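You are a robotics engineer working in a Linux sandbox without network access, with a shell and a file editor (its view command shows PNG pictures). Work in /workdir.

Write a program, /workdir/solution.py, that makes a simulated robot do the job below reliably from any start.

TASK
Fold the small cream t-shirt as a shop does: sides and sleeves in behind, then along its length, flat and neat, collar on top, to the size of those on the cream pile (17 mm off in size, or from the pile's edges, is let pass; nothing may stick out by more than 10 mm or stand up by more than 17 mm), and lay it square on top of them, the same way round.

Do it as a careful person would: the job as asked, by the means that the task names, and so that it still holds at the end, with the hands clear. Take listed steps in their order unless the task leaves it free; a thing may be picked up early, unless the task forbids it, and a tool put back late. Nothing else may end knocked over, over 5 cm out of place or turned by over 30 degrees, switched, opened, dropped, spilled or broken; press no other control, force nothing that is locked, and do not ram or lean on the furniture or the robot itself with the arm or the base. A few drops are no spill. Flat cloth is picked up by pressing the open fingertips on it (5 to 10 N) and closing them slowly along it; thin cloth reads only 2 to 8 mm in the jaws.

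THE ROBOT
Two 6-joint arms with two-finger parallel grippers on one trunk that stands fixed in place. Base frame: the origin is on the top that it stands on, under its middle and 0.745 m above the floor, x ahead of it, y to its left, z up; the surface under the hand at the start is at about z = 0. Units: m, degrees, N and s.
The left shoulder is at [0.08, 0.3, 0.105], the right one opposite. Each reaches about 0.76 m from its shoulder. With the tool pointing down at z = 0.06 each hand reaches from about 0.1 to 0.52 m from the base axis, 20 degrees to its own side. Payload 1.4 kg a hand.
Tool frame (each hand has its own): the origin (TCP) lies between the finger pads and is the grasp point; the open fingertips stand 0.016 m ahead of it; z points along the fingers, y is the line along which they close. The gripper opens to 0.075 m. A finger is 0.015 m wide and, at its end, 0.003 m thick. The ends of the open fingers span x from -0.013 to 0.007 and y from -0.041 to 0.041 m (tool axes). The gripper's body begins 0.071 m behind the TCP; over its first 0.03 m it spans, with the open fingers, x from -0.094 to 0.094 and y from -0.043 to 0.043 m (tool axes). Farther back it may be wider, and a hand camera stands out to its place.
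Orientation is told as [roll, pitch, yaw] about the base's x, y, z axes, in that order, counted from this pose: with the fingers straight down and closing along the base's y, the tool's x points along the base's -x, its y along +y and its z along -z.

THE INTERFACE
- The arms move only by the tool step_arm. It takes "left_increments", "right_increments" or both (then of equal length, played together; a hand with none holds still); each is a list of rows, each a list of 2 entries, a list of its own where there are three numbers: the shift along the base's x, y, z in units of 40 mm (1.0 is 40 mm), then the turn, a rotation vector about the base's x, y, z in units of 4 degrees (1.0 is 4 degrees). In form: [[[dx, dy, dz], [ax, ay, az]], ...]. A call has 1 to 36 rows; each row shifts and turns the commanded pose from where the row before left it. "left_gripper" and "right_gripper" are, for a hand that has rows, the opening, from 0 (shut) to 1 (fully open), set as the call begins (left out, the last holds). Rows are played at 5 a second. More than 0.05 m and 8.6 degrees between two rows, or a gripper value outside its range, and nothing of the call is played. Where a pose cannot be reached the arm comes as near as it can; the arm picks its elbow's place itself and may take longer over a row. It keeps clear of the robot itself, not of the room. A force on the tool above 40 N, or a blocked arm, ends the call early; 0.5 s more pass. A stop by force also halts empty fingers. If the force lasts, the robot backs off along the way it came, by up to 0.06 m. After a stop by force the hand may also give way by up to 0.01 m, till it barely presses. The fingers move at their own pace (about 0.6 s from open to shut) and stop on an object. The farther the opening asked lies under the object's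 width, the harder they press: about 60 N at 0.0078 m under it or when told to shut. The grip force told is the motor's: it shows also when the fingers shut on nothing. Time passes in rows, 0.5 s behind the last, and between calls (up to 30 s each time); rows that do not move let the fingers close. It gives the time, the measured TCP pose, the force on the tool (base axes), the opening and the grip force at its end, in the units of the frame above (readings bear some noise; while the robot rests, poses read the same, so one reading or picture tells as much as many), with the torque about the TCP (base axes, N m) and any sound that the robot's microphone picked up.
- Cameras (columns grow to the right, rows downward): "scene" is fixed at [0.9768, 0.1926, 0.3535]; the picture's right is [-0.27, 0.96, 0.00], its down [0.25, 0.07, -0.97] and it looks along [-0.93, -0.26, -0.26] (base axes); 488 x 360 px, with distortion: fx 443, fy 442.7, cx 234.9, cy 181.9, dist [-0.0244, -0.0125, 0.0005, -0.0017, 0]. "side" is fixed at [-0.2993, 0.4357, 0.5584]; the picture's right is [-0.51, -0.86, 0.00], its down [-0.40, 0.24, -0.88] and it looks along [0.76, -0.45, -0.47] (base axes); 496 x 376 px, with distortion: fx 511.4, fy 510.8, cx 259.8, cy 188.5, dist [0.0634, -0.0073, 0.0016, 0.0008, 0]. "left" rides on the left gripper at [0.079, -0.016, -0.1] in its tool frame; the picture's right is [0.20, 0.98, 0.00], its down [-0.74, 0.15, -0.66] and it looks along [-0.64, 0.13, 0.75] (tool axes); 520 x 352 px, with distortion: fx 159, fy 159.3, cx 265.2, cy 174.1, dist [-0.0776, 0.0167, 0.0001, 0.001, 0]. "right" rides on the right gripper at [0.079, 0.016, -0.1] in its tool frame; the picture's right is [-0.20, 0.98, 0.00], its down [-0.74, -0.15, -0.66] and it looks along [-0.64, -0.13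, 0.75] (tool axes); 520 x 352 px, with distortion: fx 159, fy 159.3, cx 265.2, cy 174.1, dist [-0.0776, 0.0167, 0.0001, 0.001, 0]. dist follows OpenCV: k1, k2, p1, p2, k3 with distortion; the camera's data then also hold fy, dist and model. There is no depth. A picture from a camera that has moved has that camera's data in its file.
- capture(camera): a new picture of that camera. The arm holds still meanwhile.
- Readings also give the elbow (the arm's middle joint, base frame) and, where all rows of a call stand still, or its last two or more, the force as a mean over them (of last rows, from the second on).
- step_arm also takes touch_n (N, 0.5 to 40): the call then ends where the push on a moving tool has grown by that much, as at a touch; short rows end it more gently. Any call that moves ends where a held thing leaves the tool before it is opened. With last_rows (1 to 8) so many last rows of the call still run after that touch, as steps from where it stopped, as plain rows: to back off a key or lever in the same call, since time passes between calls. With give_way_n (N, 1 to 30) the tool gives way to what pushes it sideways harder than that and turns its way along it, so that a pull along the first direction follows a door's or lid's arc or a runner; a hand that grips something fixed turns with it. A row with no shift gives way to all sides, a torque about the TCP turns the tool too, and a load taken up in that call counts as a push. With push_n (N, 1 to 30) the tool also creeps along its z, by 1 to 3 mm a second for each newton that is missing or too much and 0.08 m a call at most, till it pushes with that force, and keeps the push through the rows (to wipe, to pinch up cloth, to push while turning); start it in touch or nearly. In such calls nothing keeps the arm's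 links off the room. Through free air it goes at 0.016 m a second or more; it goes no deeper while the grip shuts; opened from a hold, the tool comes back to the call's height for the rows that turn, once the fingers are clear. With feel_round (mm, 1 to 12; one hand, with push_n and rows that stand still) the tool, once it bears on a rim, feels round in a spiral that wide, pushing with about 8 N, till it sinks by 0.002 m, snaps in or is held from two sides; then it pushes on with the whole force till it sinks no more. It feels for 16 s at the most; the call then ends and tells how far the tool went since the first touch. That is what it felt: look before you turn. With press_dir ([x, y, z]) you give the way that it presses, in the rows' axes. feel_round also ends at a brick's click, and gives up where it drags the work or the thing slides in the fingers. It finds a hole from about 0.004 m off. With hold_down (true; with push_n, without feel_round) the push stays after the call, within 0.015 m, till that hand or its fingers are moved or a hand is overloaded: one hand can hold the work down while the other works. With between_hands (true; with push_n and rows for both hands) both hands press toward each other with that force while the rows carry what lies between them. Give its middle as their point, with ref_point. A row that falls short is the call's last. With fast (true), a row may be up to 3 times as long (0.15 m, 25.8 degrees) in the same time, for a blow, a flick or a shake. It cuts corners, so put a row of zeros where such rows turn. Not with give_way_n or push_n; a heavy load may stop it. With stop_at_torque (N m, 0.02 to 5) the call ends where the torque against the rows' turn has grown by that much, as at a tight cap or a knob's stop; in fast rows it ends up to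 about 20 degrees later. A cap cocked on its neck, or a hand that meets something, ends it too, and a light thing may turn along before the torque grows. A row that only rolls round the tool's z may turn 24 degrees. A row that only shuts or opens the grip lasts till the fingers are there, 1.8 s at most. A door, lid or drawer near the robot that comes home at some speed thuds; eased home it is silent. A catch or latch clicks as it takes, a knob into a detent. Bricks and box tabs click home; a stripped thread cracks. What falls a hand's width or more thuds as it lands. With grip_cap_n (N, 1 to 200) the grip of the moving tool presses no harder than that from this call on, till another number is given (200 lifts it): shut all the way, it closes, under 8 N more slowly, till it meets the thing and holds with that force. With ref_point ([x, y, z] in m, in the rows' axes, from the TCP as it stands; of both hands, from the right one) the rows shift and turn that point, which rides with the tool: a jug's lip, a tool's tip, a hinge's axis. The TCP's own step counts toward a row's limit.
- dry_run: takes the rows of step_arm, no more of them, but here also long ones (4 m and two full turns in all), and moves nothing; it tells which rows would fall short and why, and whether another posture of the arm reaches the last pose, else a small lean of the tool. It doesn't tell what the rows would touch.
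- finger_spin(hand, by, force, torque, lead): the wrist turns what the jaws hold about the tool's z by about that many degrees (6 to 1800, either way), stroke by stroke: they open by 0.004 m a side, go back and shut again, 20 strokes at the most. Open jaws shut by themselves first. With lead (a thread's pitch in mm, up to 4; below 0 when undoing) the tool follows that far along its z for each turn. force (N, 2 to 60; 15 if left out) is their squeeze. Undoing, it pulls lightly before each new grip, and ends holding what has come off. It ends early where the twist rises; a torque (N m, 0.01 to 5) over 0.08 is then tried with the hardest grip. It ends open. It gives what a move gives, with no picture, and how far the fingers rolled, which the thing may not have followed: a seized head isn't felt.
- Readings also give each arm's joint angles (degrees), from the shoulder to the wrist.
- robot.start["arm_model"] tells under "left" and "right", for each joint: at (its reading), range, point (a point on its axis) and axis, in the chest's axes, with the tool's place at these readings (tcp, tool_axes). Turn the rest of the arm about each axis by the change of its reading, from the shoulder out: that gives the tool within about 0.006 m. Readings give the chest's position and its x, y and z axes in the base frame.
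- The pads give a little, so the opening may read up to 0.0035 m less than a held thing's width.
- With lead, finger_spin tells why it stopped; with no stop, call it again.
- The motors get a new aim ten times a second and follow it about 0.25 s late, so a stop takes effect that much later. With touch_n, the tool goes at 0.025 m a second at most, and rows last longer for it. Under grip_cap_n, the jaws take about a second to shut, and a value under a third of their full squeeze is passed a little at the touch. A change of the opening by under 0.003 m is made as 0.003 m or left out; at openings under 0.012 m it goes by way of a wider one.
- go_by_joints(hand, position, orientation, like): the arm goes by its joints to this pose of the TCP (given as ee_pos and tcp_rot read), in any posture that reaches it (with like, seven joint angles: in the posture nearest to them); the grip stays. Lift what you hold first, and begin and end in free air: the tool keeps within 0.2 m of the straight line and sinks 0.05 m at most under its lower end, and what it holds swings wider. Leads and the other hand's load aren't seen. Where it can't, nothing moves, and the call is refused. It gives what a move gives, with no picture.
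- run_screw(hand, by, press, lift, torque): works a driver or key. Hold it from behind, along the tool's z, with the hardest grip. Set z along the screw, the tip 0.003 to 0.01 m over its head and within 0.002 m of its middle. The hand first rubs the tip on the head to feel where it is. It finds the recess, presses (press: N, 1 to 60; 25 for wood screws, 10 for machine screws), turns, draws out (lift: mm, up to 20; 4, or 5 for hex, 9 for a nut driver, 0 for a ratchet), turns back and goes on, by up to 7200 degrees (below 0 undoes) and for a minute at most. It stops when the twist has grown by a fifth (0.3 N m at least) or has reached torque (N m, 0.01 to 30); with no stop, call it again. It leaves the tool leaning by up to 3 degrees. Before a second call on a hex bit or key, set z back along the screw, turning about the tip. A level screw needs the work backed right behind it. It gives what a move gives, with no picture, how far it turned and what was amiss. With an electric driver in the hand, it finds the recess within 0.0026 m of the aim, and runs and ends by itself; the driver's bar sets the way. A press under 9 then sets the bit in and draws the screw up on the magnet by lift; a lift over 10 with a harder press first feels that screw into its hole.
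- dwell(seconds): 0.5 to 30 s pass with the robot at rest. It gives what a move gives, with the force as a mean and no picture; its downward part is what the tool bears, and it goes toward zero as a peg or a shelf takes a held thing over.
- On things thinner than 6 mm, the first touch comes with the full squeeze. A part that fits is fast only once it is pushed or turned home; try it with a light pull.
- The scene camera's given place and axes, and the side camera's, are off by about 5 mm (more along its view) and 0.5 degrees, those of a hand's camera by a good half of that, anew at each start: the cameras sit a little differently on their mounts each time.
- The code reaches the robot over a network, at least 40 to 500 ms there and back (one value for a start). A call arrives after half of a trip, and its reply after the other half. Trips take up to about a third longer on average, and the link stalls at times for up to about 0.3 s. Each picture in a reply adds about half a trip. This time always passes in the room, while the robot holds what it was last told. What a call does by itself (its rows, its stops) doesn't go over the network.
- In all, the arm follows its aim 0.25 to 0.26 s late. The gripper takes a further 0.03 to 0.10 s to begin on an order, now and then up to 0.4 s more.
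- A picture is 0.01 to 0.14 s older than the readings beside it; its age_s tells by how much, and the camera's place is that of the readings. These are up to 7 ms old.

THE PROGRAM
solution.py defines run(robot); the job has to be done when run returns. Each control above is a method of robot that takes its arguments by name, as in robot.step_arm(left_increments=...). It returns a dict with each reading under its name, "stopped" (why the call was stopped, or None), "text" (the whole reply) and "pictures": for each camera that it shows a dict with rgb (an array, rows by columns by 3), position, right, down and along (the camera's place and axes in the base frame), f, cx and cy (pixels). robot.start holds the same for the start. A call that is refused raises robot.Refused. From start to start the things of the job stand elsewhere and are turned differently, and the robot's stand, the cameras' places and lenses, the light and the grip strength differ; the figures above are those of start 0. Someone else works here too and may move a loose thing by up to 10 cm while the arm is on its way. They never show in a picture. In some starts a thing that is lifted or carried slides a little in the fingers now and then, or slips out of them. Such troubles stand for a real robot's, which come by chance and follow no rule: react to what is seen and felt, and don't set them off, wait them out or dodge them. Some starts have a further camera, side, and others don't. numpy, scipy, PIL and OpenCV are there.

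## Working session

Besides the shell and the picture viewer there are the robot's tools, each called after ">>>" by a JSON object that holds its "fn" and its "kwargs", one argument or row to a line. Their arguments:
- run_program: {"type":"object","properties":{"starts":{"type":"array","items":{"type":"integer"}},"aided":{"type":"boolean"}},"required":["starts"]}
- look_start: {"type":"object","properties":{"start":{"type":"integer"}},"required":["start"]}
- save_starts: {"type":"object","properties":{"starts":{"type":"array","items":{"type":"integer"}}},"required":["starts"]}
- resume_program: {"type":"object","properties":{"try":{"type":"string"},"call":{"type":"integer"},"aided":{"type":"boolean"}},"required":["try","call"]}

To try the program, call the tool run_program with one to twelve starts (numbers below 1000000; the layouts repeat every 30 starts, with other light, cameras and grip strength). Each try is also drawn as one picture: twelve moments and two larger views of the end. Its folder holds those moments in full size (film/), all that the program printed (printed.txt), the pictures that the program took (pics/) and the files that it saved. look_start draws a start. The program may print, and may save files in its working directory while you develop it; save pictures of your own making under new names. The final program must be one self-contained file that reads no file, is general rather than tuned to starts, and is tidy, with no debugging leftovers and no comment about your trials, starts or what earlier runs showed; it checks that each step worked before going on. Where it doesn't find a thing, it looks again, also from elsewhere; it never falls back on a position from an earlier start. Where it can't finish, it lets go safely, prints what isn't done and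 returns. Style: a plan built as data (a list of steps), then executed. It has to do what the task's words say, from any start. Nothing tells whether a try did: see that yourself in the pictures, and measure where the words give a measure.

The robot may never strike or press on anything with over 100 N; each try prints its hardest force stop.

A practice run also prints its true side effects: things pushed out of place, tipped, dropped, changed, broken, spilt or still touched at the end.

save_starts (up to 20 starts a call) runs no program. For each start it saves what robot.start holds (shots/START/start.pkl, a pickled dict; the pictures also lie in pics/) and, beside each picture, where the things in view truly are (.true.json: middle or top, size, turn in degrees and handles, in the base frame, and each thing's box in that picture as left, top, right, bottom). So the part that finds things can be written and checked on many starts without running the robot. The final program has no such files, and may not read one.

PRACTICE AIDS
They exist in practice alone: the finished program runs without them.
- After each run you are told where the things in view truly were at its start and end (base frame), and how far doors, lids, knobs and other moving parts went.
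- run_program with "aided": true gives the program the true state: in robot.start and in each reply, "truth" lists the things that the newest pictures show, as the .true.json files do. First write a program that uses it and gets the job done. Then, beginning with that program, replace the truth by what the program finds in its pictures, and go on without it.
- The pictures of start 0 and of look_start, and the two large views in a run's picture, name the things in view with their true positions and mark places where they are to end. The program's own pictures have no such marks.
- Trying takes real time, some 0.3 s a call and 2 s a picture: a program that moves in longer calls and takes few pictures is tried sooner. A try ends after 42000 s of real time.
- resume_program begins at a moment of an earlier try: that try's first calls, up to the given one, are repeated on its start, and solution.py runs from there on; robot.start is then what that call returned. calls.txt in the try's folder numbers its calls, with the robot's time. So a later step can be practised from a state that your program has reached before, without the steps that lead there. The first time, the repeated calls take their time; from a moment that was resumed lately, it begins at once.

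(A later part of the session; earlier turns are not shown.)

```bash
cd /workdir && sed -n 1,480p src/p3.py
```

```text
# -------------------------------------------------------------------- motion

class Rig:
    """Moves the arms along joint paths, always onward from where they are read to be."""

    TRAIL = np.radians([0.3, 0.8, 0.95, 0.75, 0.6, 0.55])
    ROW_TIME, MOST_ROWS = 0.2, 36
    ROW_UNITS, LONGEST_ROW = np.array([0.04, np.radians(4)]), np.array([0.048, np.radians(8.3)])

    def __init__(self, robot):
        self.robot = robot
        self.arms = [Arm(robot.start, side) for side in SIDES]
        self.trailing = np.zeros((2, 6))
        self.read(robot.start)
        self.mounts, self.lens_shifts = {}, {side: [] for side in SIDES}
        for side, (tcp, tool) in zip(SIDES, self.poses):
            picture = robot.start["pictures"].get(side) or robot.capture(camera=side)["pictures"][side]
            axes = np.column_stack([picture[name] for name in ("right", "down", "along")])
            self.mounts[side] = tool.T @ (picture["position"] - tcp), tool.T @ axes

    def read(self, reply):
        self.reply = reply
        self.poses = [(np.array(reply[side + "_ee_pos"]),
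                       Rotation.from_euler("xyz", reply[side + "_tcp_rot"], degrees=True).as_matrix() @ TOOL_DOWN)
                      for side in SIDES]
        self.q = np.array([arm.angles_for(*pose, np.radians(reply[side + "_joint angles"])[Arm.JOINTS])
                           for side, arm, pose in zip(SIDES, self.arms, self.poses)])
        self.gaps = np.array([reply[side + "_finger_gap"] for side in SIDES])

    def play(self, rows, opening=None, **options):
        """Play {side: rows of (shift in m, turn in rad)}; opening is the gap in m. False if it was cut short."""
        steps = np.array(list(rows.values()), float)
        parts = (np.linalg.norm(steps, axis=-1) / self.LONGEST_ROW).max((0, 2)).astype(int) + 1
        steps = np.repeat(steps / parts[:, None, None], parts, 1) / self.ROW_UNITS[:, None]
        for first in range(0, steps.shape[1], self.MOST_ROWS):
            call = dict(options)
            for side, own in zip(rows, steps):
                call[side + "_increments"] = own[first:first + self.MOST_ROWS].tolist()
                if opening is not None:
                    call[side + "_gripper"] = min(1.0, opening / FULL_GAP)
            self.read(self.robot.step_arm(**call))
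            if self.reply["stopped"] or "out of reach" in self.reply["text"]:
                return False
        return True

    def hold(self, count, sides=SIDES, **options):
        return self.play({side: np.zeros((count, 2, 3)) for side in sides}, **options)

    def rise(self, height, sides=SIDES):
        """Straight up, which also takes back the depth that a push has left in the command."""
        before = self.q
        self.play({side: [[height / 3 * UP, np.zeros(3)]] * 3 for side in sides})
        self.trailing = np.where(np.abs(self.q - before) > 0.002, np.sign(self.q - before), self.trailing)

    def follow(self, path, speed=0.2, settle=0, **options):
        """Go through the postures of path, easing in and out and leading each joint by its friction."""
        path = np.concatenate([[self.q], path])
        tcps = np.stack([arm.chain(path[:, k])[0] for k, arm in enumerate(self.arms)], 1)
        times = np.maximum(np.linalg.norm(np.diff(tcps, axis=0), axis=-1).max(1) / speed,
                           np.abs(np.diff(path, axis=0)).max((1, 2)) / 0.6)
        times = np.r_[0, np.cumsum(times + 1e-3)]
        pace = np.convolve(np.ones(int(np.ceil(times[-1] / self.ROW_TIME))), [1, 1])
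        moments = np.r_[0, np.cumsum(pace) / pace.sum() * times[-1], [times[-1]] * settle]
        postures = np.apply_along_axis(lambda angles: np.interp(moments, times, angles), 0, path)
        commands = [postures[0] + self.TRAIL * self.trailing]
        for posture, change in zip(postures[1:], np.diff(postures, axis=0)):
            self.trailing = np.clip(self.trailing + change / 0.002, -1, 1)
            commands.append(posture + self.TRAIL * self.trailing)
        rows = {}
        for k, (side, arm) in enumerate(zip(SIDES, self.arms)):
            tcp, tool = arm.chain(np.array(commands)[:, k])[:2]
            rows[side] = np.stack([np.diff(tcp, axis=0), turn_between(tool[:-1], tool[1:])], 1)
        return self.play(rows, **options)

    def miss(self, posture):
        """How far the hands are from where that posture would have them."""
        return max(np.linalg.norm(arm.chain(q)[0] - pose[0]) for arm, q, pose in zip(self.arms, posture, self.poses))

    def view(self, side):
        k = SIDES.index(side)
        picture = self.robot.capture(camera=side)["pictures"][side]
        offset, axes = self.mounts[side]
        tool = np.column_stack([picture[name] for name in ("right", "down", "along")]) @ axes.T
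        tool = Rotation.from_matrix(tool).as_matrix()
        tcp = picture["position"] - tool @ offset
        view = View(picture, side, self.arms[k].angles_for(tcp, tool, self.q[k]), tcp, tool, self.gaps[k])
        shift = view.lens_shift() if view.gap > 0.02 else None
        if shift is not None:
            self.lens_shifts[side].append(shift)
        if self.lens_shifts[side]:
            view.read_place += tool @ np.median(self.lens_shifts[side], 0)
        other = self.arms[1 - k]
        view.obstacles = np.column_stack([other.balls(other.chain(self.q[1 - k])), Arm.RADII])
        return view


# --------------------------------------------------------------------- folds

# A place to hold, the line of the fold through it, the way out over the folded edge, and the fingers' point there.
Spot = namedtuple("Spot", "place ridge outward point", defaults=[FINGERTIP])
# A stretch of a fold's way that is gone in one call: so many waypoints, how fast, and how nearly it must end.
Leg = namedtuple("Leg", "count speed tolerance", defaults=[np.inf])


class Fold:
    """What the two-handed moves have in common."""

    # The fingers' gap before they take hold, the least gap with all layers in it, and the gap to which they let go.
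    OPENING, THINNEST, RELEASE = 0.045, 0.0015, 0.028
    # The fingers' way off the cloth: back along themselves, outward and up.
    RETREAT = ((0.03, 0.008, 0.004), (0.04, 0.008, 0.04))
    # How far the pressing fingers slide inward before they close.
    slide = 0.0


class Pinch(Fold):
    """A fold that begins by pinching the cloth up from above."""

    TWIST, UPRIGHT = 0.3, 0.6

    def whole_way(self, height=0.0):
        """The waypoints, from the open fingers at that height over the spots."""
        spots = self.spots()
        down = {side: grip_goal(spot.place + height * UP, *spot[1:], slack=0.0007, level=0.015, square=0.12,
                                upright=self.UPRIGHT) for side, spot in spots.items()}
        return [down] + self.waypoints(spots)


class SideFold(Pinch):
    """Folds one side of the shirt in behind, one hand near the collar and one near the hem."""

    ALONG, LIFTS = (0.04, 0.405), (0.175, 0.12)
    # For the first fold and the second. The strip narrows toward the hem, which spreads again as it is turned under.
    ACROSS = ((0.089, 0.081), (0.09, 0.081))
    LEAN, SLIDE, BOW, COLLAR_AT, MOST_SHIFT = 30, 0.0195, 0.14, 0.64, 0.1
    LEGS = (Leg(2, 0.12, 0.02), Leg(1, 0.1), Leg(2, 0.1, 0.007))

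    def __init__(self, shirt, side, hands, edge=None):
        """hands are those for the collar and the hem; edge is a line (y at x = 0.4, slope) to draw the fold to."""
        self.shirt, self.side, self.hands, self.edge = shirt, side, hands, edge
        self.slide, self.bow = (self.SLIDE, self.BOW) if shirt.folded else (0.0, 0.0)

    def spots(self):
        shirt = self.shirt
        places = shirt.warp(np.column_stack([self.side * np.array(self.ACROSS[len(shirt.folded)]), self.ALONG]), 0.003)
        return {hand: Spot(place, shirt.along, self.side * shirt.across) for hand, place in zip(self.hands, places)}

    def ends(self, spots):
        """Where the pinched places come to lie, leaving room for the folds to come."""
        if self.edge is None:
            shift = np.clip(self.COLLAR_AT - self.shirt.values[0], 0, self.MOST_SHIFT) * (self.shirt.along[0] < 0)
            return {hand: spot._replace(place=spot.place - shift * spot.ridge) for hand, spot in spots.items()}
        places = np.array([spots[hand].place for hand in self.hands])
        middle, (_, ridge, outward, _) = places.mean(0), spots[self.hands[0]]
        y, slope = self.edge
        distance = max(0.0, (y + slope * (middle[0] - 0.4) - middle[1]) / outward[1])
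        swing = turn(UP * np.clip(np.arctan(slope) - np.arctan(ridge[1] / ridge[0]), -2 * distance, 2 * distance))
        return {hand: Spot(middle + distance * outward + swing @ (place - middle), swing @ ridge, swing @ outward,
                           spots[hand].point)
                for hand, place in zip(self.hands, places)}

    def waypoints(self, spots):
        """Up and inward till the side hangs, then down and outward over it."""
        def raised(up, inward, **options):
            shifts = [lift * (up * UP - inward * spots[hand].outward) for hand, lift in zip(self.hands, self.LIFTS)]
            return {hand: grip_goal(spots[hand].place + shift, *spots[hand][1:], **options)
                    for hand, shift in zip(self.hands, shifts)}

        ends = self.ends(spots)
        return [raised(0.5, 0.5 - 2 * self.bow, slack=0.006),
                raised(1.0, 1.0 - self.bow / 2, slack=0.004),
                raised(0.55, 0.55 - self.bow / 2, slack=0.004),
                raised(0.12, 0.12, slack=0.003, lean=self.LEAN / 2),
                {hand: grip_goal(spot.place + 0.012 * UP, *spot[1:], self.LEAN) for hand, spot in ends.items()}]


class CrossFold(Pinch):
    """A fold across the strip, the two hands side by side."""

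    THINNEST, TWIST, UPRIGHT = 0.0038, 0.05, 0.25
    INSET, STRETCH, APART = 0.027, 0.003, 0.012
    # How far from the neck the hands pinch, and their way: distance toward the hem, height, lean and slack.
    LINE, WAY = 0.0, ()

    def __init__(self, shirt):
        self.shirt = shirt

    def spots(self):
        shirt = self.shirt
        collar, middle, hem = (shirt.midway(along) + 0.008 * UP for along in (0.02, self.LINE, Shirt.LENGTH - 0.02))
        way = unit(hem - collar)
        half = (shirt.edge(1, self.LINE) + shirt.edge(-1, self.LINE)) / 2 - self.INSET
        ridge = np.cross(UP, way) * np.sign(way[0])
        return {side: Spot(middle + sign * half * ridge, ridge, way) for side, sign in zip(SIDES, (1, -1))}

    def waypoints(self, spots):
        left, right = spots["left"], spots["right"]
        start, half = (left.place + right.place) / 2 * [1, 1, 0], np.linalg.norm(left.place - right.place) / 2
        return [{side: grip_goal(start + way * left.outward + height * UP + sign * (half + self.STRETCH) * left.ridge,
                                 *spots[side][1:], lean, slack) for side, sign in zip(SIDES, (1, -1))}
                for way, height, lean, slack in self.WAY]

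    def shift(self, spots):
        """How far the fold draws the collar along."""
        return (self.WAY[-1][0] + 0.015) * spots["left"].outward


class HemTuck(CrossFold):
    """Turns the hem in behind, lifting so little that the collar half stays flat on the table."""

    LINE, OPENING = 0.34, 0.052
    WAY = ((-0.035, 0.05, 10, 0.005), (-0.07, 0.098, 30, 0.003), (-0.057, 0.07, 30, 0.003),
           (-0.022, 0.06, 30, 0.003), (0.015, 0.045, 30, 0.003), (0.044, 0.022, 30, 0.002))
    LEGS = (Leg(1, 0.08), Leg(1, 0.08), Leg(1, 0.08), Leg(3, 0.08, 0.007))


class HalfFold(CrossFold):
    """Draws the middle of the strip on over the tucked hem, so that the fold rolls up to the fingers."""

    LINE, OPENING = 0.222, 0.047
    WAY = ((0.02, 0.055, 0, 0.005), (0.07, 0.1, 0, 0.004), (0.115, 0.11, 0, 0.004),
           (0.162, 0.1, 0, 0.004), (0.205, 0.06, 10, 0.003), (0.235, 0.02, 25, 0.002))
    LEGS = (Leg(1, 0.08), Leg(3, 0.08), Leg(2, 0.08, 0.007))


class Transfer(Fold):
    """Carries the folded shirt by its sides, a finger slid under each, and lays it on the pile."""

    OPENING, CLOSING, RELEASE, TWIST = 0.06, (0.036, 0.018, 0.0), 0.024, 0.5
    RETREAT = ((0.03, 0.014, -0.004), (0.045, 0.024, 0.035))
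    # Where the hands hold, from the packet's middle, how deep, and how they lean to get under it and to carry it.
    LINE, BITE, SCOOP_LEAN, CARRY_LEAN = 0.0, 0.033, 58, 42
    # The farther ahead the packet lies, the more the near and the far hand slant ahead, to spare a full stretch.
    AHEAD, SLANTS = (0.25, 0.48), ((0.0, 0.17), (0.07, 0.57))
    # Each hand gives in by this much, for a taut cloth would pull the packet aside as one hand lets go.
    EASE = 0.004
    LIFT = ((0.055, 0.006), (0.13, 0.01))
    # The way down on to the pile, collar first: distance still to go, height, slack, the collar's tilt up, and lean.
    SWEEP = ((0.055, 0.125, 0.012, 15, 42), (0.055, 0.098, 0.008, 15, 42), (0.035, 0.072, 0.005, 15, 42),
             (0.01, 0.052, 0.003, 15, 42), (-0.004, 0.04, 0.002, 15, 42), (0.0, 0.02, 0.0015, 0, 55))
    LEGS_THERE = (Leg(2, 0.1), Leg(1, 0.1))
    LEGS_DOWN = (Leg(1, 0.1, 0.008), Leg(2, 0.08), Leg(2, 0.06, 0.004), Leg(1, 0.05))

    def __init__(self, packet, pile):
        self.packet, self.pile = packet, pile
        self.slants = {side: (0.0, np.interp(packet.values[0], self.AHEAD, slants) * np.sign(packet.along[0]))
                       for side, slants in zip(pile.near_and_far, self.SLANTS)}

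    @staticmethod
    def lower_tips(opening):
        return [FINGERTIP + sign * (opening / 2 + 0.003) * TOOL_Y for sign in (1, -1)]

    def spots(self):
        packet = self.packet
        left = packet.across * np.sign(packet.along[0])
        middle, half = packet.lay([0, self.LINE], 0.0), packet.half_width(self.LINE)
        return {side: Spot(middle + sign * half * left, packet.along, sign * left, point)
                for side, sign, point in zip(SIDES, (1, -1), self.lower_tips(self.OPENING))}

    def beside(self, distance, height):
        """The lower fingertips so far outside the edges."""
        return {side: grip_goal(spot.place + distance * spot.outward + height * UP, *spot[1:], self.SCOOP_LEAN,
                                slack=0.001, slant=self.slants[side], level=0.03, square=0.07, upright=0.07)
                for side, spot in self.spots().items()}

    def whole_way(self):
        held = {side: Spot(spot.place - self.BITE * spot.outward, *spot[1:3]) for side, spot in self.spots().items()}
        return [self.beside(-self.BITE, 0.0)] + self.waypoints(held)

    def waypoints(self, spots):
        """Up, over to a place beside the pile from which one hand sees it, and down on to it."""
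        def stage(middle, slack, swing, tilt=0, lean=self.CARRY_LEAN):
            flat = turn(swing * UP)
            tilted = flat @ turn(np.radians(tilt) * packet.across)
            return {side: grip_goal(middle + flat @ (place - self.EASE * outward - pivot) * [1, 1, 0], tilted @ ridge,
                                    flat @ outward, point, lean, slack, self.slants[side], tilted @ UP,
                                    square=0.1, upright=0.1)
                    for side, (place, ridge, outward, point) in spots.items()}

        packet, pile = self.packet, self.pile
        pivot = packet.lay([0, 0], 0.0)
        swing = np.arctan2(np.cross(packet.along, pile.along)[2], packet.along @ pile.along)
        lookout = pile.lay([0, 0], pile.top + 0.13) - [0.04, 0.1 * np.sign(pile.values[1]), 0.0]
        return [*(stage(pivot + height * UP, slack, 0.0) for height, slack in self.LIFT),
                stage(lookout, np.array([0.02, 0.02, 0.006]), swing),
                *(stage(pile.lay([0, rest], pile.top + height), slack, swing, tilt, lean)
                  for rest, height, slack, tilt, lean in self.SWEEP)]


# --------------------------------------------------------------------- hands

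class Hands:
    """What the two hands can do: go, look, take hold of the cloth, carry it and let it go."""

    PRESSES, GLIDE, EMPTY = (7.0, 10.0), 3.0, 0.001
    BERTHS = (0.0, 0.01, 0.02)

    def __init__(self, robot):
        self.rig = Rig(robot)
        self.world = World(self.rig.arms)
        self.planner = Planner(self.rig.arms)
        self.way_back = []

    def poses(self):
        """Where the TCPs truly are, and the tools' axes."""
        return [arm.chain(q)[:2] for arm, q in zip(self.planner.true_arms, self.rig.q)]

    def tips(self, points=(FINGERTIP, FINGERTIP)):
        return np.array([tcp + tool @ point for (tcp, tool), point in zip(self.poses(), points)])

    def travel(self, posture, **options):
        """Through free air to a posture, with a wider berth each time that the way is cut short."""
        for berth in self.BERTHS:
            self.planner.wariness = berth + 0.008
            way = self.planner.transit(self.rig.q, posture, berth / self.BERTHS[-1])
            self.planner.wariness = 0.0
            if self.rig.follow(way, speed=0.22, settle=1, **options):
                return
        if self.rig.miss(posture) > 0.03:
            raise Setback("the arms found no free way")

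    def fit(self, views, things):
        """Fit the views to the things. Returns for each thing whether one of the views matched it."""
        shares = np.array([self.world.observe(view, things) for view in views])
        self.planner.true_arms = [self.world.true_arm(side) for side in SIDES]
        return (np.nan_to_num(shares) >= World.MATCH).any(0)

    def look(self, thing):
        return self.fit([self.rig.view(side) for side in SIDES], [thing])[0]

    def look_from(self, goals):
        self.planner.wariness = 0.01
        self.travel(self.planner.best([goals], near=self.rig.q)[0][0], opening=FULL_GAP)
        return [self.rig.view(side) for side in SIDES]

    def press(self, force, shifts, count, **options):
        """Bear down with that force while each hand in shifts slides by its shift, in count rows."""
        rows = {side: [[shift / count * np.ones(3), np.zeros(3)]] * count for side, shift in shifts.items()}
        self.rig.play(rows, push_n=force, press_dir=[0, 0, -1], **options)

    def touch(self, height):
        """Tell the estimate that the lower fingertip of each hand is at that height."""
        for side, q, gap in zip(SIDES, self.rig.q, self.rig.gaps):
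            corners = np.vstack([TIP_CORNERS + sign * (gap / 2 + 0.003) * TOOL_Y for sign in (1, -1)])
            self.world.touch(side, q, corners, height, 0.001)
        self.planner.true_arms = [self.world.true_arm(side) for side in SIDES]

    def hover(self, fold, postures):
        """Bring the open fingers just over the fold's spots, looking on the way down. Returns the postures."""
        def go(*heights):
            for height in heights:
                postures[:] = self.planner.solve(fold.whole_way(height), postures, twist=fold.TWIST)[0]
                yield postures[0].copy()

        self.travel(*go(0.05), opening=fold.OPENING)
        if not self.look(fold.shirt):
            raise Setback("the shirt is not where it was")
        for heights in ((0.025,), (0.008,), (0.025, 0.008), (0.025, 0.008), (0.025, 0.008)):
            self.rig.follow(list(go(*heights)), speed=0.06, settle=1)
            self.look(fold.shirt)
            spots = fold.spots()
            misses = [abs((tip - spots[side].place) @ spots[side].outward) for side, tip in zip(SIDES, self.tips())]
            if heights[-1] < 0.01 and max(misses) < 0.002:
                break
        return postures

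    def pinch(self, fold, postures):
        """Pinch up the cloth. Returns the spots that were pressed, those now held, and the postures to go on."""
        postures, still = self.hover(fold, postures), dict.fromkeys(SIDES, 0.0)
        self.press(self.PRESSES[0], still, 8)
        if isinstance(fold, SideFold):
            self.touch(0.002)
        self.look(fold.shirt)
        pressed, before = fold.spots(), self.tips()
        for side, (tcp, tool) in zip(SIDES, self.poses()):
            corner = TIP_CORNERS[np.argmin(TIP_CORNERS @ tool[2])]
            place = np.r_[(tcp + tool @ corner)[:2], pressed[side].place[2]]
            pressed[side] = pressed[side]._replace(place=place, point=corner)
        if fold.slide:
            self.press(self.PRESSES[0], {side: -fold.slide * pressed[side].outward for side in SIDES}, 3)
        self.press(self.PRESSES[0], still, 6, opening=0.0)
        thin = {side: 0.0 for side, gap in zip(SIDES, self.rig.gaps) if gap < fold.THINNEST}
        if thin:
            self.press(self.PRESSES[0], thin, 5, opening=fold.OPENING)
            self.press(self.PRESSES[1], thin, 5)
            self.press(self.PRESSES[1], thin, 6, opening=0.0)
            self.rig.rise(0.007, list(thin))
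        self.rig.rise(0.022)
        held = {side: pressed[side]._replace(place=pressed[side].place + shift * [1, 1, 0])
                for side, shift in zip(SIDES, self.tips() - before)}
        self.way_back = []
        self.check_hold(fold, held)
        return pressed, held, postures[1:]

    def scoop(self, fold, postures):
        """Slide a finger under each edge and close. Returns the spots now held, and the postures to go on."""
        def beside(distance, height):
            return self.planner.solve([fold.beside(distance, height)], postures[:1])[0]

        self.travel(beside(0.03, 0.06)[0], opening=fold.OPENING)
        if not self.look(fold.packet):
            raise Setback("the folded shirt is not where it was")
        for height in (0.025, 0.006):
            self.rig.follow(beside(0.018, height), speed=0.06, settle=1)
        self.press(self.GLIDE, dict.fromkeys(SIDES, 0.0), 8)
        if self.tips(fold.lower_tips(fold.OPENING))[:, 2].max() > 0.013:
            self.rig.rise(0.08)
            raise Setback("a hand found no room beside the shirt", steps_back=1)
        self.touch(0.0)
        edges, ridges, outward, lower = (np.array(field) for field in zip(*fold.spots().values()))
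        aim = self.tips(lower)
        for _ in range(3):
            rest = fold.BITE + ((self.tips(lower) - edges) * outward).sum(1, keepdims=True)
            if rest.max() < 0.004:
                break
            aim = aim - rest * outward
            self.press(self.GLIDE, dict(zip(SIDES, -rest * outward)), int(rest.max() / 0.006) + 1)
        # The table's friction has strained the arms. That is let out first, and then the grip closes
        # in stages, so that the lower fingers stay where they are.
        strain = ((self.tips(lower) - aim) * outward).sum(1, keepdims=True) * outward
        self.press(self.GLIDE, dict(zip(SIDES, strain)), 3)
        for opening in fold.CLOSING:
            shifts = (edges - fold.BITE * outward - self.tips(fold.lower_tips(opening))) * [1, 1, 0.6]
            self.rig.play({side: [[share * shift, np.zeros(3)] for share in (0.7, 0.3, 0)]
                           for side, shift in zip(SIDES, shifts)}, opening=opening)
        held = {side: Spot(*fields) for side, *fields in zip(SIDES, self.tips(), ridges, outward)}
        fold.slants = {side: held[side].ridge @ tool[:, 1:] for side, (_, tool) in zip(SIDES, self.poses())}
        self.rig.rise(0.02)
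        self.way_back = []
        self.check_hold(fold, held)
        return held, postures[1:]

    def check_hold(self, fold, spots):
        if self.rig.gaps.min() < self.EMPTY or "left the tool" in self.rig.reply["text"]:
            self.put_back(fold, spots)
            raise Setback("the cloth did not stay in the fingers")

    def put_back(self, fold, spots):
        """Take the cloth back the way that it came, and let it go."""
        if self.way_back:
            self.rig.follow(self.way_back[::-1], speed=0.1, settle=1)
        self.let_go(fold, spots)

    def carry(self, fold, spots, postures, legs):
        """Go these legs of what is left of the fold's way, the cloth taut between the hands.

        postures are a guess for each waypoint that is left. Returns those that are left afterwards.
        """
        waypoints = fold.waypoints(spots)
        for count, speed, tolerance in legs:
            for berth in self.BERTHS:
                self.planner.wariness = berth
                guess = np.concatenate([[self.rig.q], postures])
                way = self.planner.solve([{}] + waypoints[-len(postures):], guess, fixed=[0], twist=fold.TWIST)[0]
                self.planner.wariness = 0.0
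                arrived = self.rig.follow(way[1:count + 1], speed=speed, settle=1)
                halfway = (way[:count] + way[1:count + 1]) / 2
                passed = count if arrived else np.abs(halfway - self.rig.q).sum((1, 2)).argmin()
                self.way_back += list(way[:passed])
                self.check_hold(fold, spots)
                if arrived and self.rig.miss(way[count]) > tolerance:
                    self.rig.follow([way[count]], speed=speed, settle=1)
                postures, count = way[passed + 1:], count - passed
                if arrived:
                    break
            postures = postures[count:]
        return postures

    def let_go(self, fold, spots):
        """Open a little at these spots and draw the fingers off the cloth, outward and up."""
        self.rig.hold(3, list(spots), opening=fold.RELEASE)
        waypoints = [{} for _ in fold.RETREAT]
        for side, tip, (_, tool) in zip(SIDES, self.tips(), self.poses()):
            aims = [(TOOL_Z, axis, tool[:, 2] @ axis, 0.15) for axis in np.eye(3)] + [(TOOL_Y, tool[:, 0], 0.0, 0.1)]
            for waypoint, (back, out, rise) in zip(waypoints, fold.RETREAT):
                shift = rise * UP + out * spots[side].outward - back * tool[:, 2] if side in spots else 0.0
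                waypoint[side] = Goal(FINGERTIP, tip + shift, 0.003, aims)
        self.rig.follow(self.planner.solve(waypoints, np.array([self.rig.q] * len(waypoints)))[0], speed=0.08)
```

```bash
cd /workdir && sed -n '481,$p' src/p3.py
```

```text
    def bear_on(self, side, spots, opening, shift=None):
        """Press one hand's parted fingertips down on each spot, and slide them by shift if that is given.

        The other hand stands aside. Returns how far the fingertips slid at the last spot.
        """
        def way(spot, *heights):
            goals = [grip_goal(spot.place + height * UP, *spot[1:], level=0.03) for height in heights]
            self.planner.wariness = 0.01
            return [{side: goal, SIDES[1 - k]: aside} for goal in goals]

        def go(waypoints):
            return self.rig.follow(self.planner.solve(waypoints, np.array([self.rig.q] * len(waypoints)))[0], 0.12)

        k, slid = SIDES.index(side), np.zeros(3)
        aside = look_goal(np.array([0.35, -0.2 * self.rig.arms[k].sign, 0.0]), 0.33, TOOL_X)
        self.travel(self.planner.best(way(spots[0], 0.09), near=self.rig.q)[0][0], opening=opening)
        for spot in spots:
            if go(way(spot, 0.06, 0.018)):
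                self.press(self.PRESSES[0], {side: 0.0}, 5)
                if shift is not None:
                    before = self.tips()[k]
                    self.press(self.GLIDE, {side: shift}, int(np.linalg.norm(shift) / 0.006) + 1)
                self.rig.rise(0.02, [side])
                if shift is not None:
                    slid = (self.tips()[k] - before) * [1, 1, 0]
            go(way(spot._replace(place=spot.place + slid), 0.06))
        return slid

    def give_up(self):
        """Set down whatever is held, open, and draw up clear."""
        holding = self.rig.gaps < 0.015
        if holding.any():
            drop = max(self.tips()[holding, 2].min() - 0.02, 0.001)
            self.rig.play({side: [[-drop / 8 * UP, np.zeros(3)]] * 8 for side in SIDES}, touch_n=5.0)
        self.rig.hold(4, opening=0.04)
        self.rig.rise(np.clip(0.15 - self.tips()[:, 2].min(), 0.003, 0.13))


# ----------------------------------------------------------------------- job

class Job:
    """The steps of the job."""

    # Where the cameras look from at each try: ahead, height, and two pairs of places to the side.
    VANTAGES = ((0.34, 0.33, ((0.3, -0.08), (0.08, -0.3))),
                (0.42, 0.3, ((0.34, -0.02), (0.02, -0.34))),
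                (0.27, 0.36, ((0.24, -0.14), (0.14, -0.24))))
    # The line to which the first fold is drawn, so that both hands reach the second.
    EDGE, SLOPE = 0.05, -0.15
    # Where the air is pressed out, from the pile's middle: the corners of the fold last.
    PATS = ((0.04, -0.02), (-0.04, -0.02), (-0.044, 0.04), (0.044, 0.04), (0.044, 0.088), (-0.044, 0.088))
    LET_PASS = 0.017

    def __init__(self, robot):
        self.hands = Hands(robot)
        self.world, self.planner = self.hands.world, self.hands.planner
        self.shirt, self.packet, self.pile = self.world.things
        self.work = self.shirt
        self.room = 0.0
        self.clearances = itertools.count(0.115, 0.02)
        self.flaws = []

    def keep_clear_of_pile(self):
        """The pile is an obstacle, and on its side the room goes on only as far as the table was seen to."""
        reach = max(self.room, Planner.ROOM, np.abs(self.pile.outline()[:, 1]).max() + 0.04)
        self.planner.pile = self.pile
        self.planner.bounds = [-Planner.ROOM, reach] if self.pile.values[1] > 0 else [-reach, Planner.ROOM]

    def expect(self, thing, values, spread):
        """Tell the estimate anew what the first of the thing's values should be."""
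        self.world.forget(self.world.slots[thing][:len(values)], values, spread)

    def survey(self):
        hands, work, pile = self.hands, self.work, self.pile
        for ahead, height, pairs in self.VANTAGES:
            views = []
            for pair in pairs:
                views += hands.look_from({side: look_goal(np.array([ahead, y, 0.0]), height, TOOL_X)
                                          for side, y in zip(SIDES, pair)})
            self.expect(work, search(work, views), Shirt.SPREAD[:3])
            hands.fit(views, [work])
            self.expect(pile, search(pile, views, avoid=work.lay(work.PRINT, 0.0)), Pile.SPREAD[:3])
            self.keep_clear_of_pile()
            near, far = self.pile.near_and_far
            views = dict(zip(SIDES, hands.look_from({near: look_goal(pile.lay([0, 0], 0.0), 0.27, pile.across),
                                                     far: look_goal(work.lay(work.PRINT, 0.0), 0.22, work.across)})))
            if hands.fit(views.values(), [work, pile]).all():
                if not work.found:
                    self.shirt.print_image = self.shirt.print_in(views[far])
                work.found = pile.found = True
                self.room = room_beyond(pile, views[near])
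                self.keep_clear_of_pile()
                return
        raise Failed("the shirt or the pile was not found as it should lie")

    def look_over_work(self):
        """Look at the shirt from both sides, and see that it lies as it should. Returns the views."""
        work = self.work
        left = 0.1 * work.across * np.sign(work.across[1])
        views = self.hands.look_from({side: look_goal(work.middle, 0.29, work.along, sign * left)
                                      for side, sign in zip(SIDES, (1, -1))})
        if not self.hands.fit(views, [work])[0]:
            raise Setback("the shirt does not lie as it should")
        return views

    def fold_side(self, next_to_pile):
        hands, shirt, toward = self.hands, self.shirt, np.sign(self.pile.values[1])
        side = int(np.sign(shirt.across[1]) * toward) if next_to_pile else -shirt.folded[0]
        edge = (toward * min(self.EDGE, np.abs(self.pile.outline()[:, 1]).min() - 0.07), toward * self.SLOPE)
        folds = [SideFold(shirt, side, order, edge if next_to_pile else None) for order in (SIDES, SIDES[::-1])]
        plans = [(*self.planner.best(fold.whole_way(), fold.TWIST), fold) for fold in folds]
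        postures, _, fold = min(plans, key=lambda plan: plan[1])
        pressed, held, postures = hands.pinch(fold, postures)
        hands.carry(fold, held, postures, fold.LEGS)
        ends = fold.ends(held)
        hands.let_go(fold, ends)
        self.expect_side_fold(fold, pressed, ends)

    def expect_side_fold(self, fold, pressed, ends):
        """The edge should run through the places that were pressed, and these should lie where they were let go."""
        shirt = self.shirt
        flat = shirt.own(np.array([pressed[hand].place for hand in fold.hands]))
        places = [ends[hand].place + (fold.OPENING / 2 - 0.003) * ends[hand].outward for hand in fold.hands]
        way, own_way = places[1] - places[0], flat[1] - flat[0]
        angle = np.arctan2(way[1], way[0]) - np.arctan2(own_way[0], own_way[1])
        origin = places[0] - shirt.lay(flat[0], 0.0, (0.0, 0.0, angle))
        shirt.folded.append(fold.side)
        values = np.r_[origin[:2], angle, 0, 0, 0, 0.003 * len(shirt.folded), shirt.values[7:]]
        line = np.polyfit(flat[:, 1], fold.side * flat[:, 0], 1)
        values[Shirt.EDGE[fold.side]] = *np.polyval(line, [0, Shirt.LENGTH]), 0.0
        self.expect(shirt, values, [0.015, 0.015, 0.04, 0.006, 0.015, 0.04, 0.003, *[0.008, 0.008, 0.005] * 2, 0.003])
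        shirt.retrace()

    def fold_across(self, fold):
        """Make a fold across the strip. Returns how far it drew the collar along."""
        self.planner.apart = fold.APART
        _, held, postures = self.hands.pinch(fold, self.planner.best(fold.whole_way(), fold.TWIST)[0])
        self.hands.carry(fold, held, postures, fold.LEGS)
        self.hands.let_go(fold, held)
        return fold.shift(held)

    def tuck_hem(self):
        shirt = self.shirt
        shift = self.fold_across(HemTuck(shirt))
        self.expect(shirt, np.r_[shirt.values[:2] + shift[:2], shirt.values[2:]],
                    [0.015, 0.015, 0.04, 0.005, 0.015, 0.02, 0.004, *[0.004, 0.004, 0.003] * 2, 0.004])
        shirt.extent = HemTuck.LINE - 0.03
        shirt.retrace()

    def check_hem(self):
        """Where the hem would lie if it had not gone under, the table's warmer colour must show."""
        shirt, views = self.shirt, self.look_over_work()
        patch = np.array(list(itertools.product(np.linspace(-0.04, 0.04, 5), np.linspace(-0.01, 0.01, 3))))
        steps = np.array([view.from_above(view.warmth, shirt.warp(patch + [0, Shirt.LENGTH - 0.04], 0.0))
                          - view.from_above(view.warmth, shirt.warp(patch + [0, shirt.extent - 0.04], 0.02))
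                          for view in views])
        if (steps < 0.1).sum() > (steps > 0.1).sum():
            raise Setback("the hem did not go under", steps_back=1)

    def fold_in_half(self):
        shirt = self.shirt
        shift = self.fold_across(HalfFold(shirt))
        middle, way = shirt.midway(-Packet.PATTERN[0, 1]) + shift, shirt.midway(HalfFold.LINE) - shirt.midway(0.02)
        self.expect(self.packet, np.r_[middle[:2], np.arctan2(way[1], way[0]), np.zeros(8)], Packet.SPREAD)
        self.work = self.packet
        self.work.found = True

    def check_size(self):
        self.look_over_work()
        size = np.ptp(self.packet.shape(), axis=0)
        if np.abs(size - [Pile.WIDTH, Pile.LENGTH]).max() > self.LET_PASS:
            self.flaws.append("the shirt came out %.0f by %.0f mm, not the size of the others" % tuple(1000 * size))

    def make_room(self):
        """Draw the packet aside till a hand has room between it and the pile; more room each time it is asked."""
        packet, (_, far), clearance = self.packet, self.pile.near_and_far, next(self.clearances)
        for _ in range(3):
            side = -np.sign(packet.across[1] * self.pile.values[1])
            edge = packet.lay([(-side * packet.half_width(along), along) for along in (-0.07, 0.0, 0.07)], 0.0)
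            lack = clearance - self.pile.distance(edge).min()
            if lack <= 0:
                return
            # Close to the robot it is drawn ahead as well, away from the far arm's foot.
            shift = (lack + 0.012) * (side * packet.across + [packet.values[0] < 0.3, 0, 0])
            spot = Spot(packet.lay([side * 0.052, -0.012], 0.0), packet.across, packet.along)
            moved = self.hands.bear_on(far, [spot], 0.07, shift)
            self.expect(packet, packet.values[:3] + moved * [1, 1, 0], [0.01, 0.015, 0.08])
            self.look_over_work()
        raise Failed("the folded shirt could not be drawn clear of the pile")

    def lay_on_pile(self):
        hands, pile, fold = self.hands, self.pile, Transfer(self.packet, self.pile)
        postures = self.planner.best(fold.whole_way(), fold.TWIST, spins=[0])[0]
        # A look from the very postures in which the shirt will be laid down shows where the hands truly are there.
        for posture in postures[-5:-3]:
            hands.travel(posture, opening=FULL_GAP)
            if not hands.look(pile):
                raise Setback("the pile is not where it was")
        held, postures = hands.scoop(fold, postures)
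        postures = hands.carry(fold, held, postures, fold.LEGS_THERE)
        if not self.pile_in_place():
            hands.put_back(fold, held)
            raise Setback("the pile is not where it was")
        hands.carry(fold, held, postures, fold.LEGS_DOWN)
        near, far = self.pile.near_and_far
        beyond = pile.across * np.sign(pile.across[1] * pile.values[1])
        for side, outward in ((far, -beyond), (near, beyond)):
            hands.let_go(fold, {side: held[side]._replace(outward=outward)})
        self.expect(self.packet, np.r_[pile.values[:3], pile.top, self.packet.values[4:]], Packet.SPREAD)

    def pile_in_place(self):
        """Look past the shirt that hangs between the hands. False if the pile's outline is plainly not there."""
        view = self.hands.rig.view(self.pile.near_and_far[0])
        middle = self.hands.tips().mean(0) - 0.03 * UP
        balls = [np.r_[middle + along * self.pile.along, 0.09] for along in (-0.05, 0.05)]
        view.obstacles = np.vstack([view.obstacles, balls])
        return not self.world.observe(view, [self.pile], learn=False)[0] < 0.3

    def press_flat(self):
        spots = [Spot(place, self.pile.along, self.pile.across) for place in self.pile.lay(self.PATS, self.pile.top)]
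        self.hands.bear_on(self.pile.near_and_far[0], spots, 0.04)

    def check_place(self):
        self.look_over_work()
        edges = self.pile.own(self.packet.outline())
        off = np.abs(np.array([edges.max(0), -edges.min(0)]) - [Pile.WIDTH / 2, Pile.LENGTH / 2]).max()
        if off > self.LET_PASS:
            self.flaws.append("the shirt lies %.0f mm off the pile's edges" % (1000 * off))


Step = namedtuple("Step", "name action arguments", defaults=[{}])

PLAN = [
    Step("find the shirt and the pile", Job.survey),
    Step("fold the side next to the pile in behind", Job.fold_side, {"next_to_pile": True}),
    Step("check the first side", Job.look_over_work),
    Step("fold the other side in behind", Job.fold_side, {"next_to_pile": False}),
    Step("check the second side", Job.look_over_work),
    Step("turn the hem in behind", Job.tuck_hem),
    Step("check the hem", Job.check_hem),
    Step("fold the shirt in half along its length", Job.fold_in_half),
    Step("check its size", Job.check_size),
    Step("make room beside it", Job.make_room),
    Step("lay it on the pile", Job.lay_on_pile),
    Step("press it flat", Job.press_flat),
    Step("check how it lies", Job.check_place),
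]
MOST_SETBACKS = 4


def run(robot):
    job, index, setbacks, lost = Job(robot), 0, 0, False
    while index < len(PLAN):
        try:
            if lost:
                job.survey()
            PLAN[index].action(job, **PLAN[index].arguments)
            index, lost = index + 1, False
        except (Failed, robot.Refused) as trouble:
            if not isinstance(trouble, Setback) or setbacks == MOST_SETBACKS:
                job.hands.give_up()
                print("Stopped: %s. Not done: %s." % (trouble, "; ".join(step.name for step in PLAN[index:])))
                return
            index, setbacks, lost = index - trouble.steps_back, setbacks + 1, True
    print("Not done as asked: %s." % "; ".join(job.flaws) if job.flaws else "The shirt lies folded on the pile.")
```

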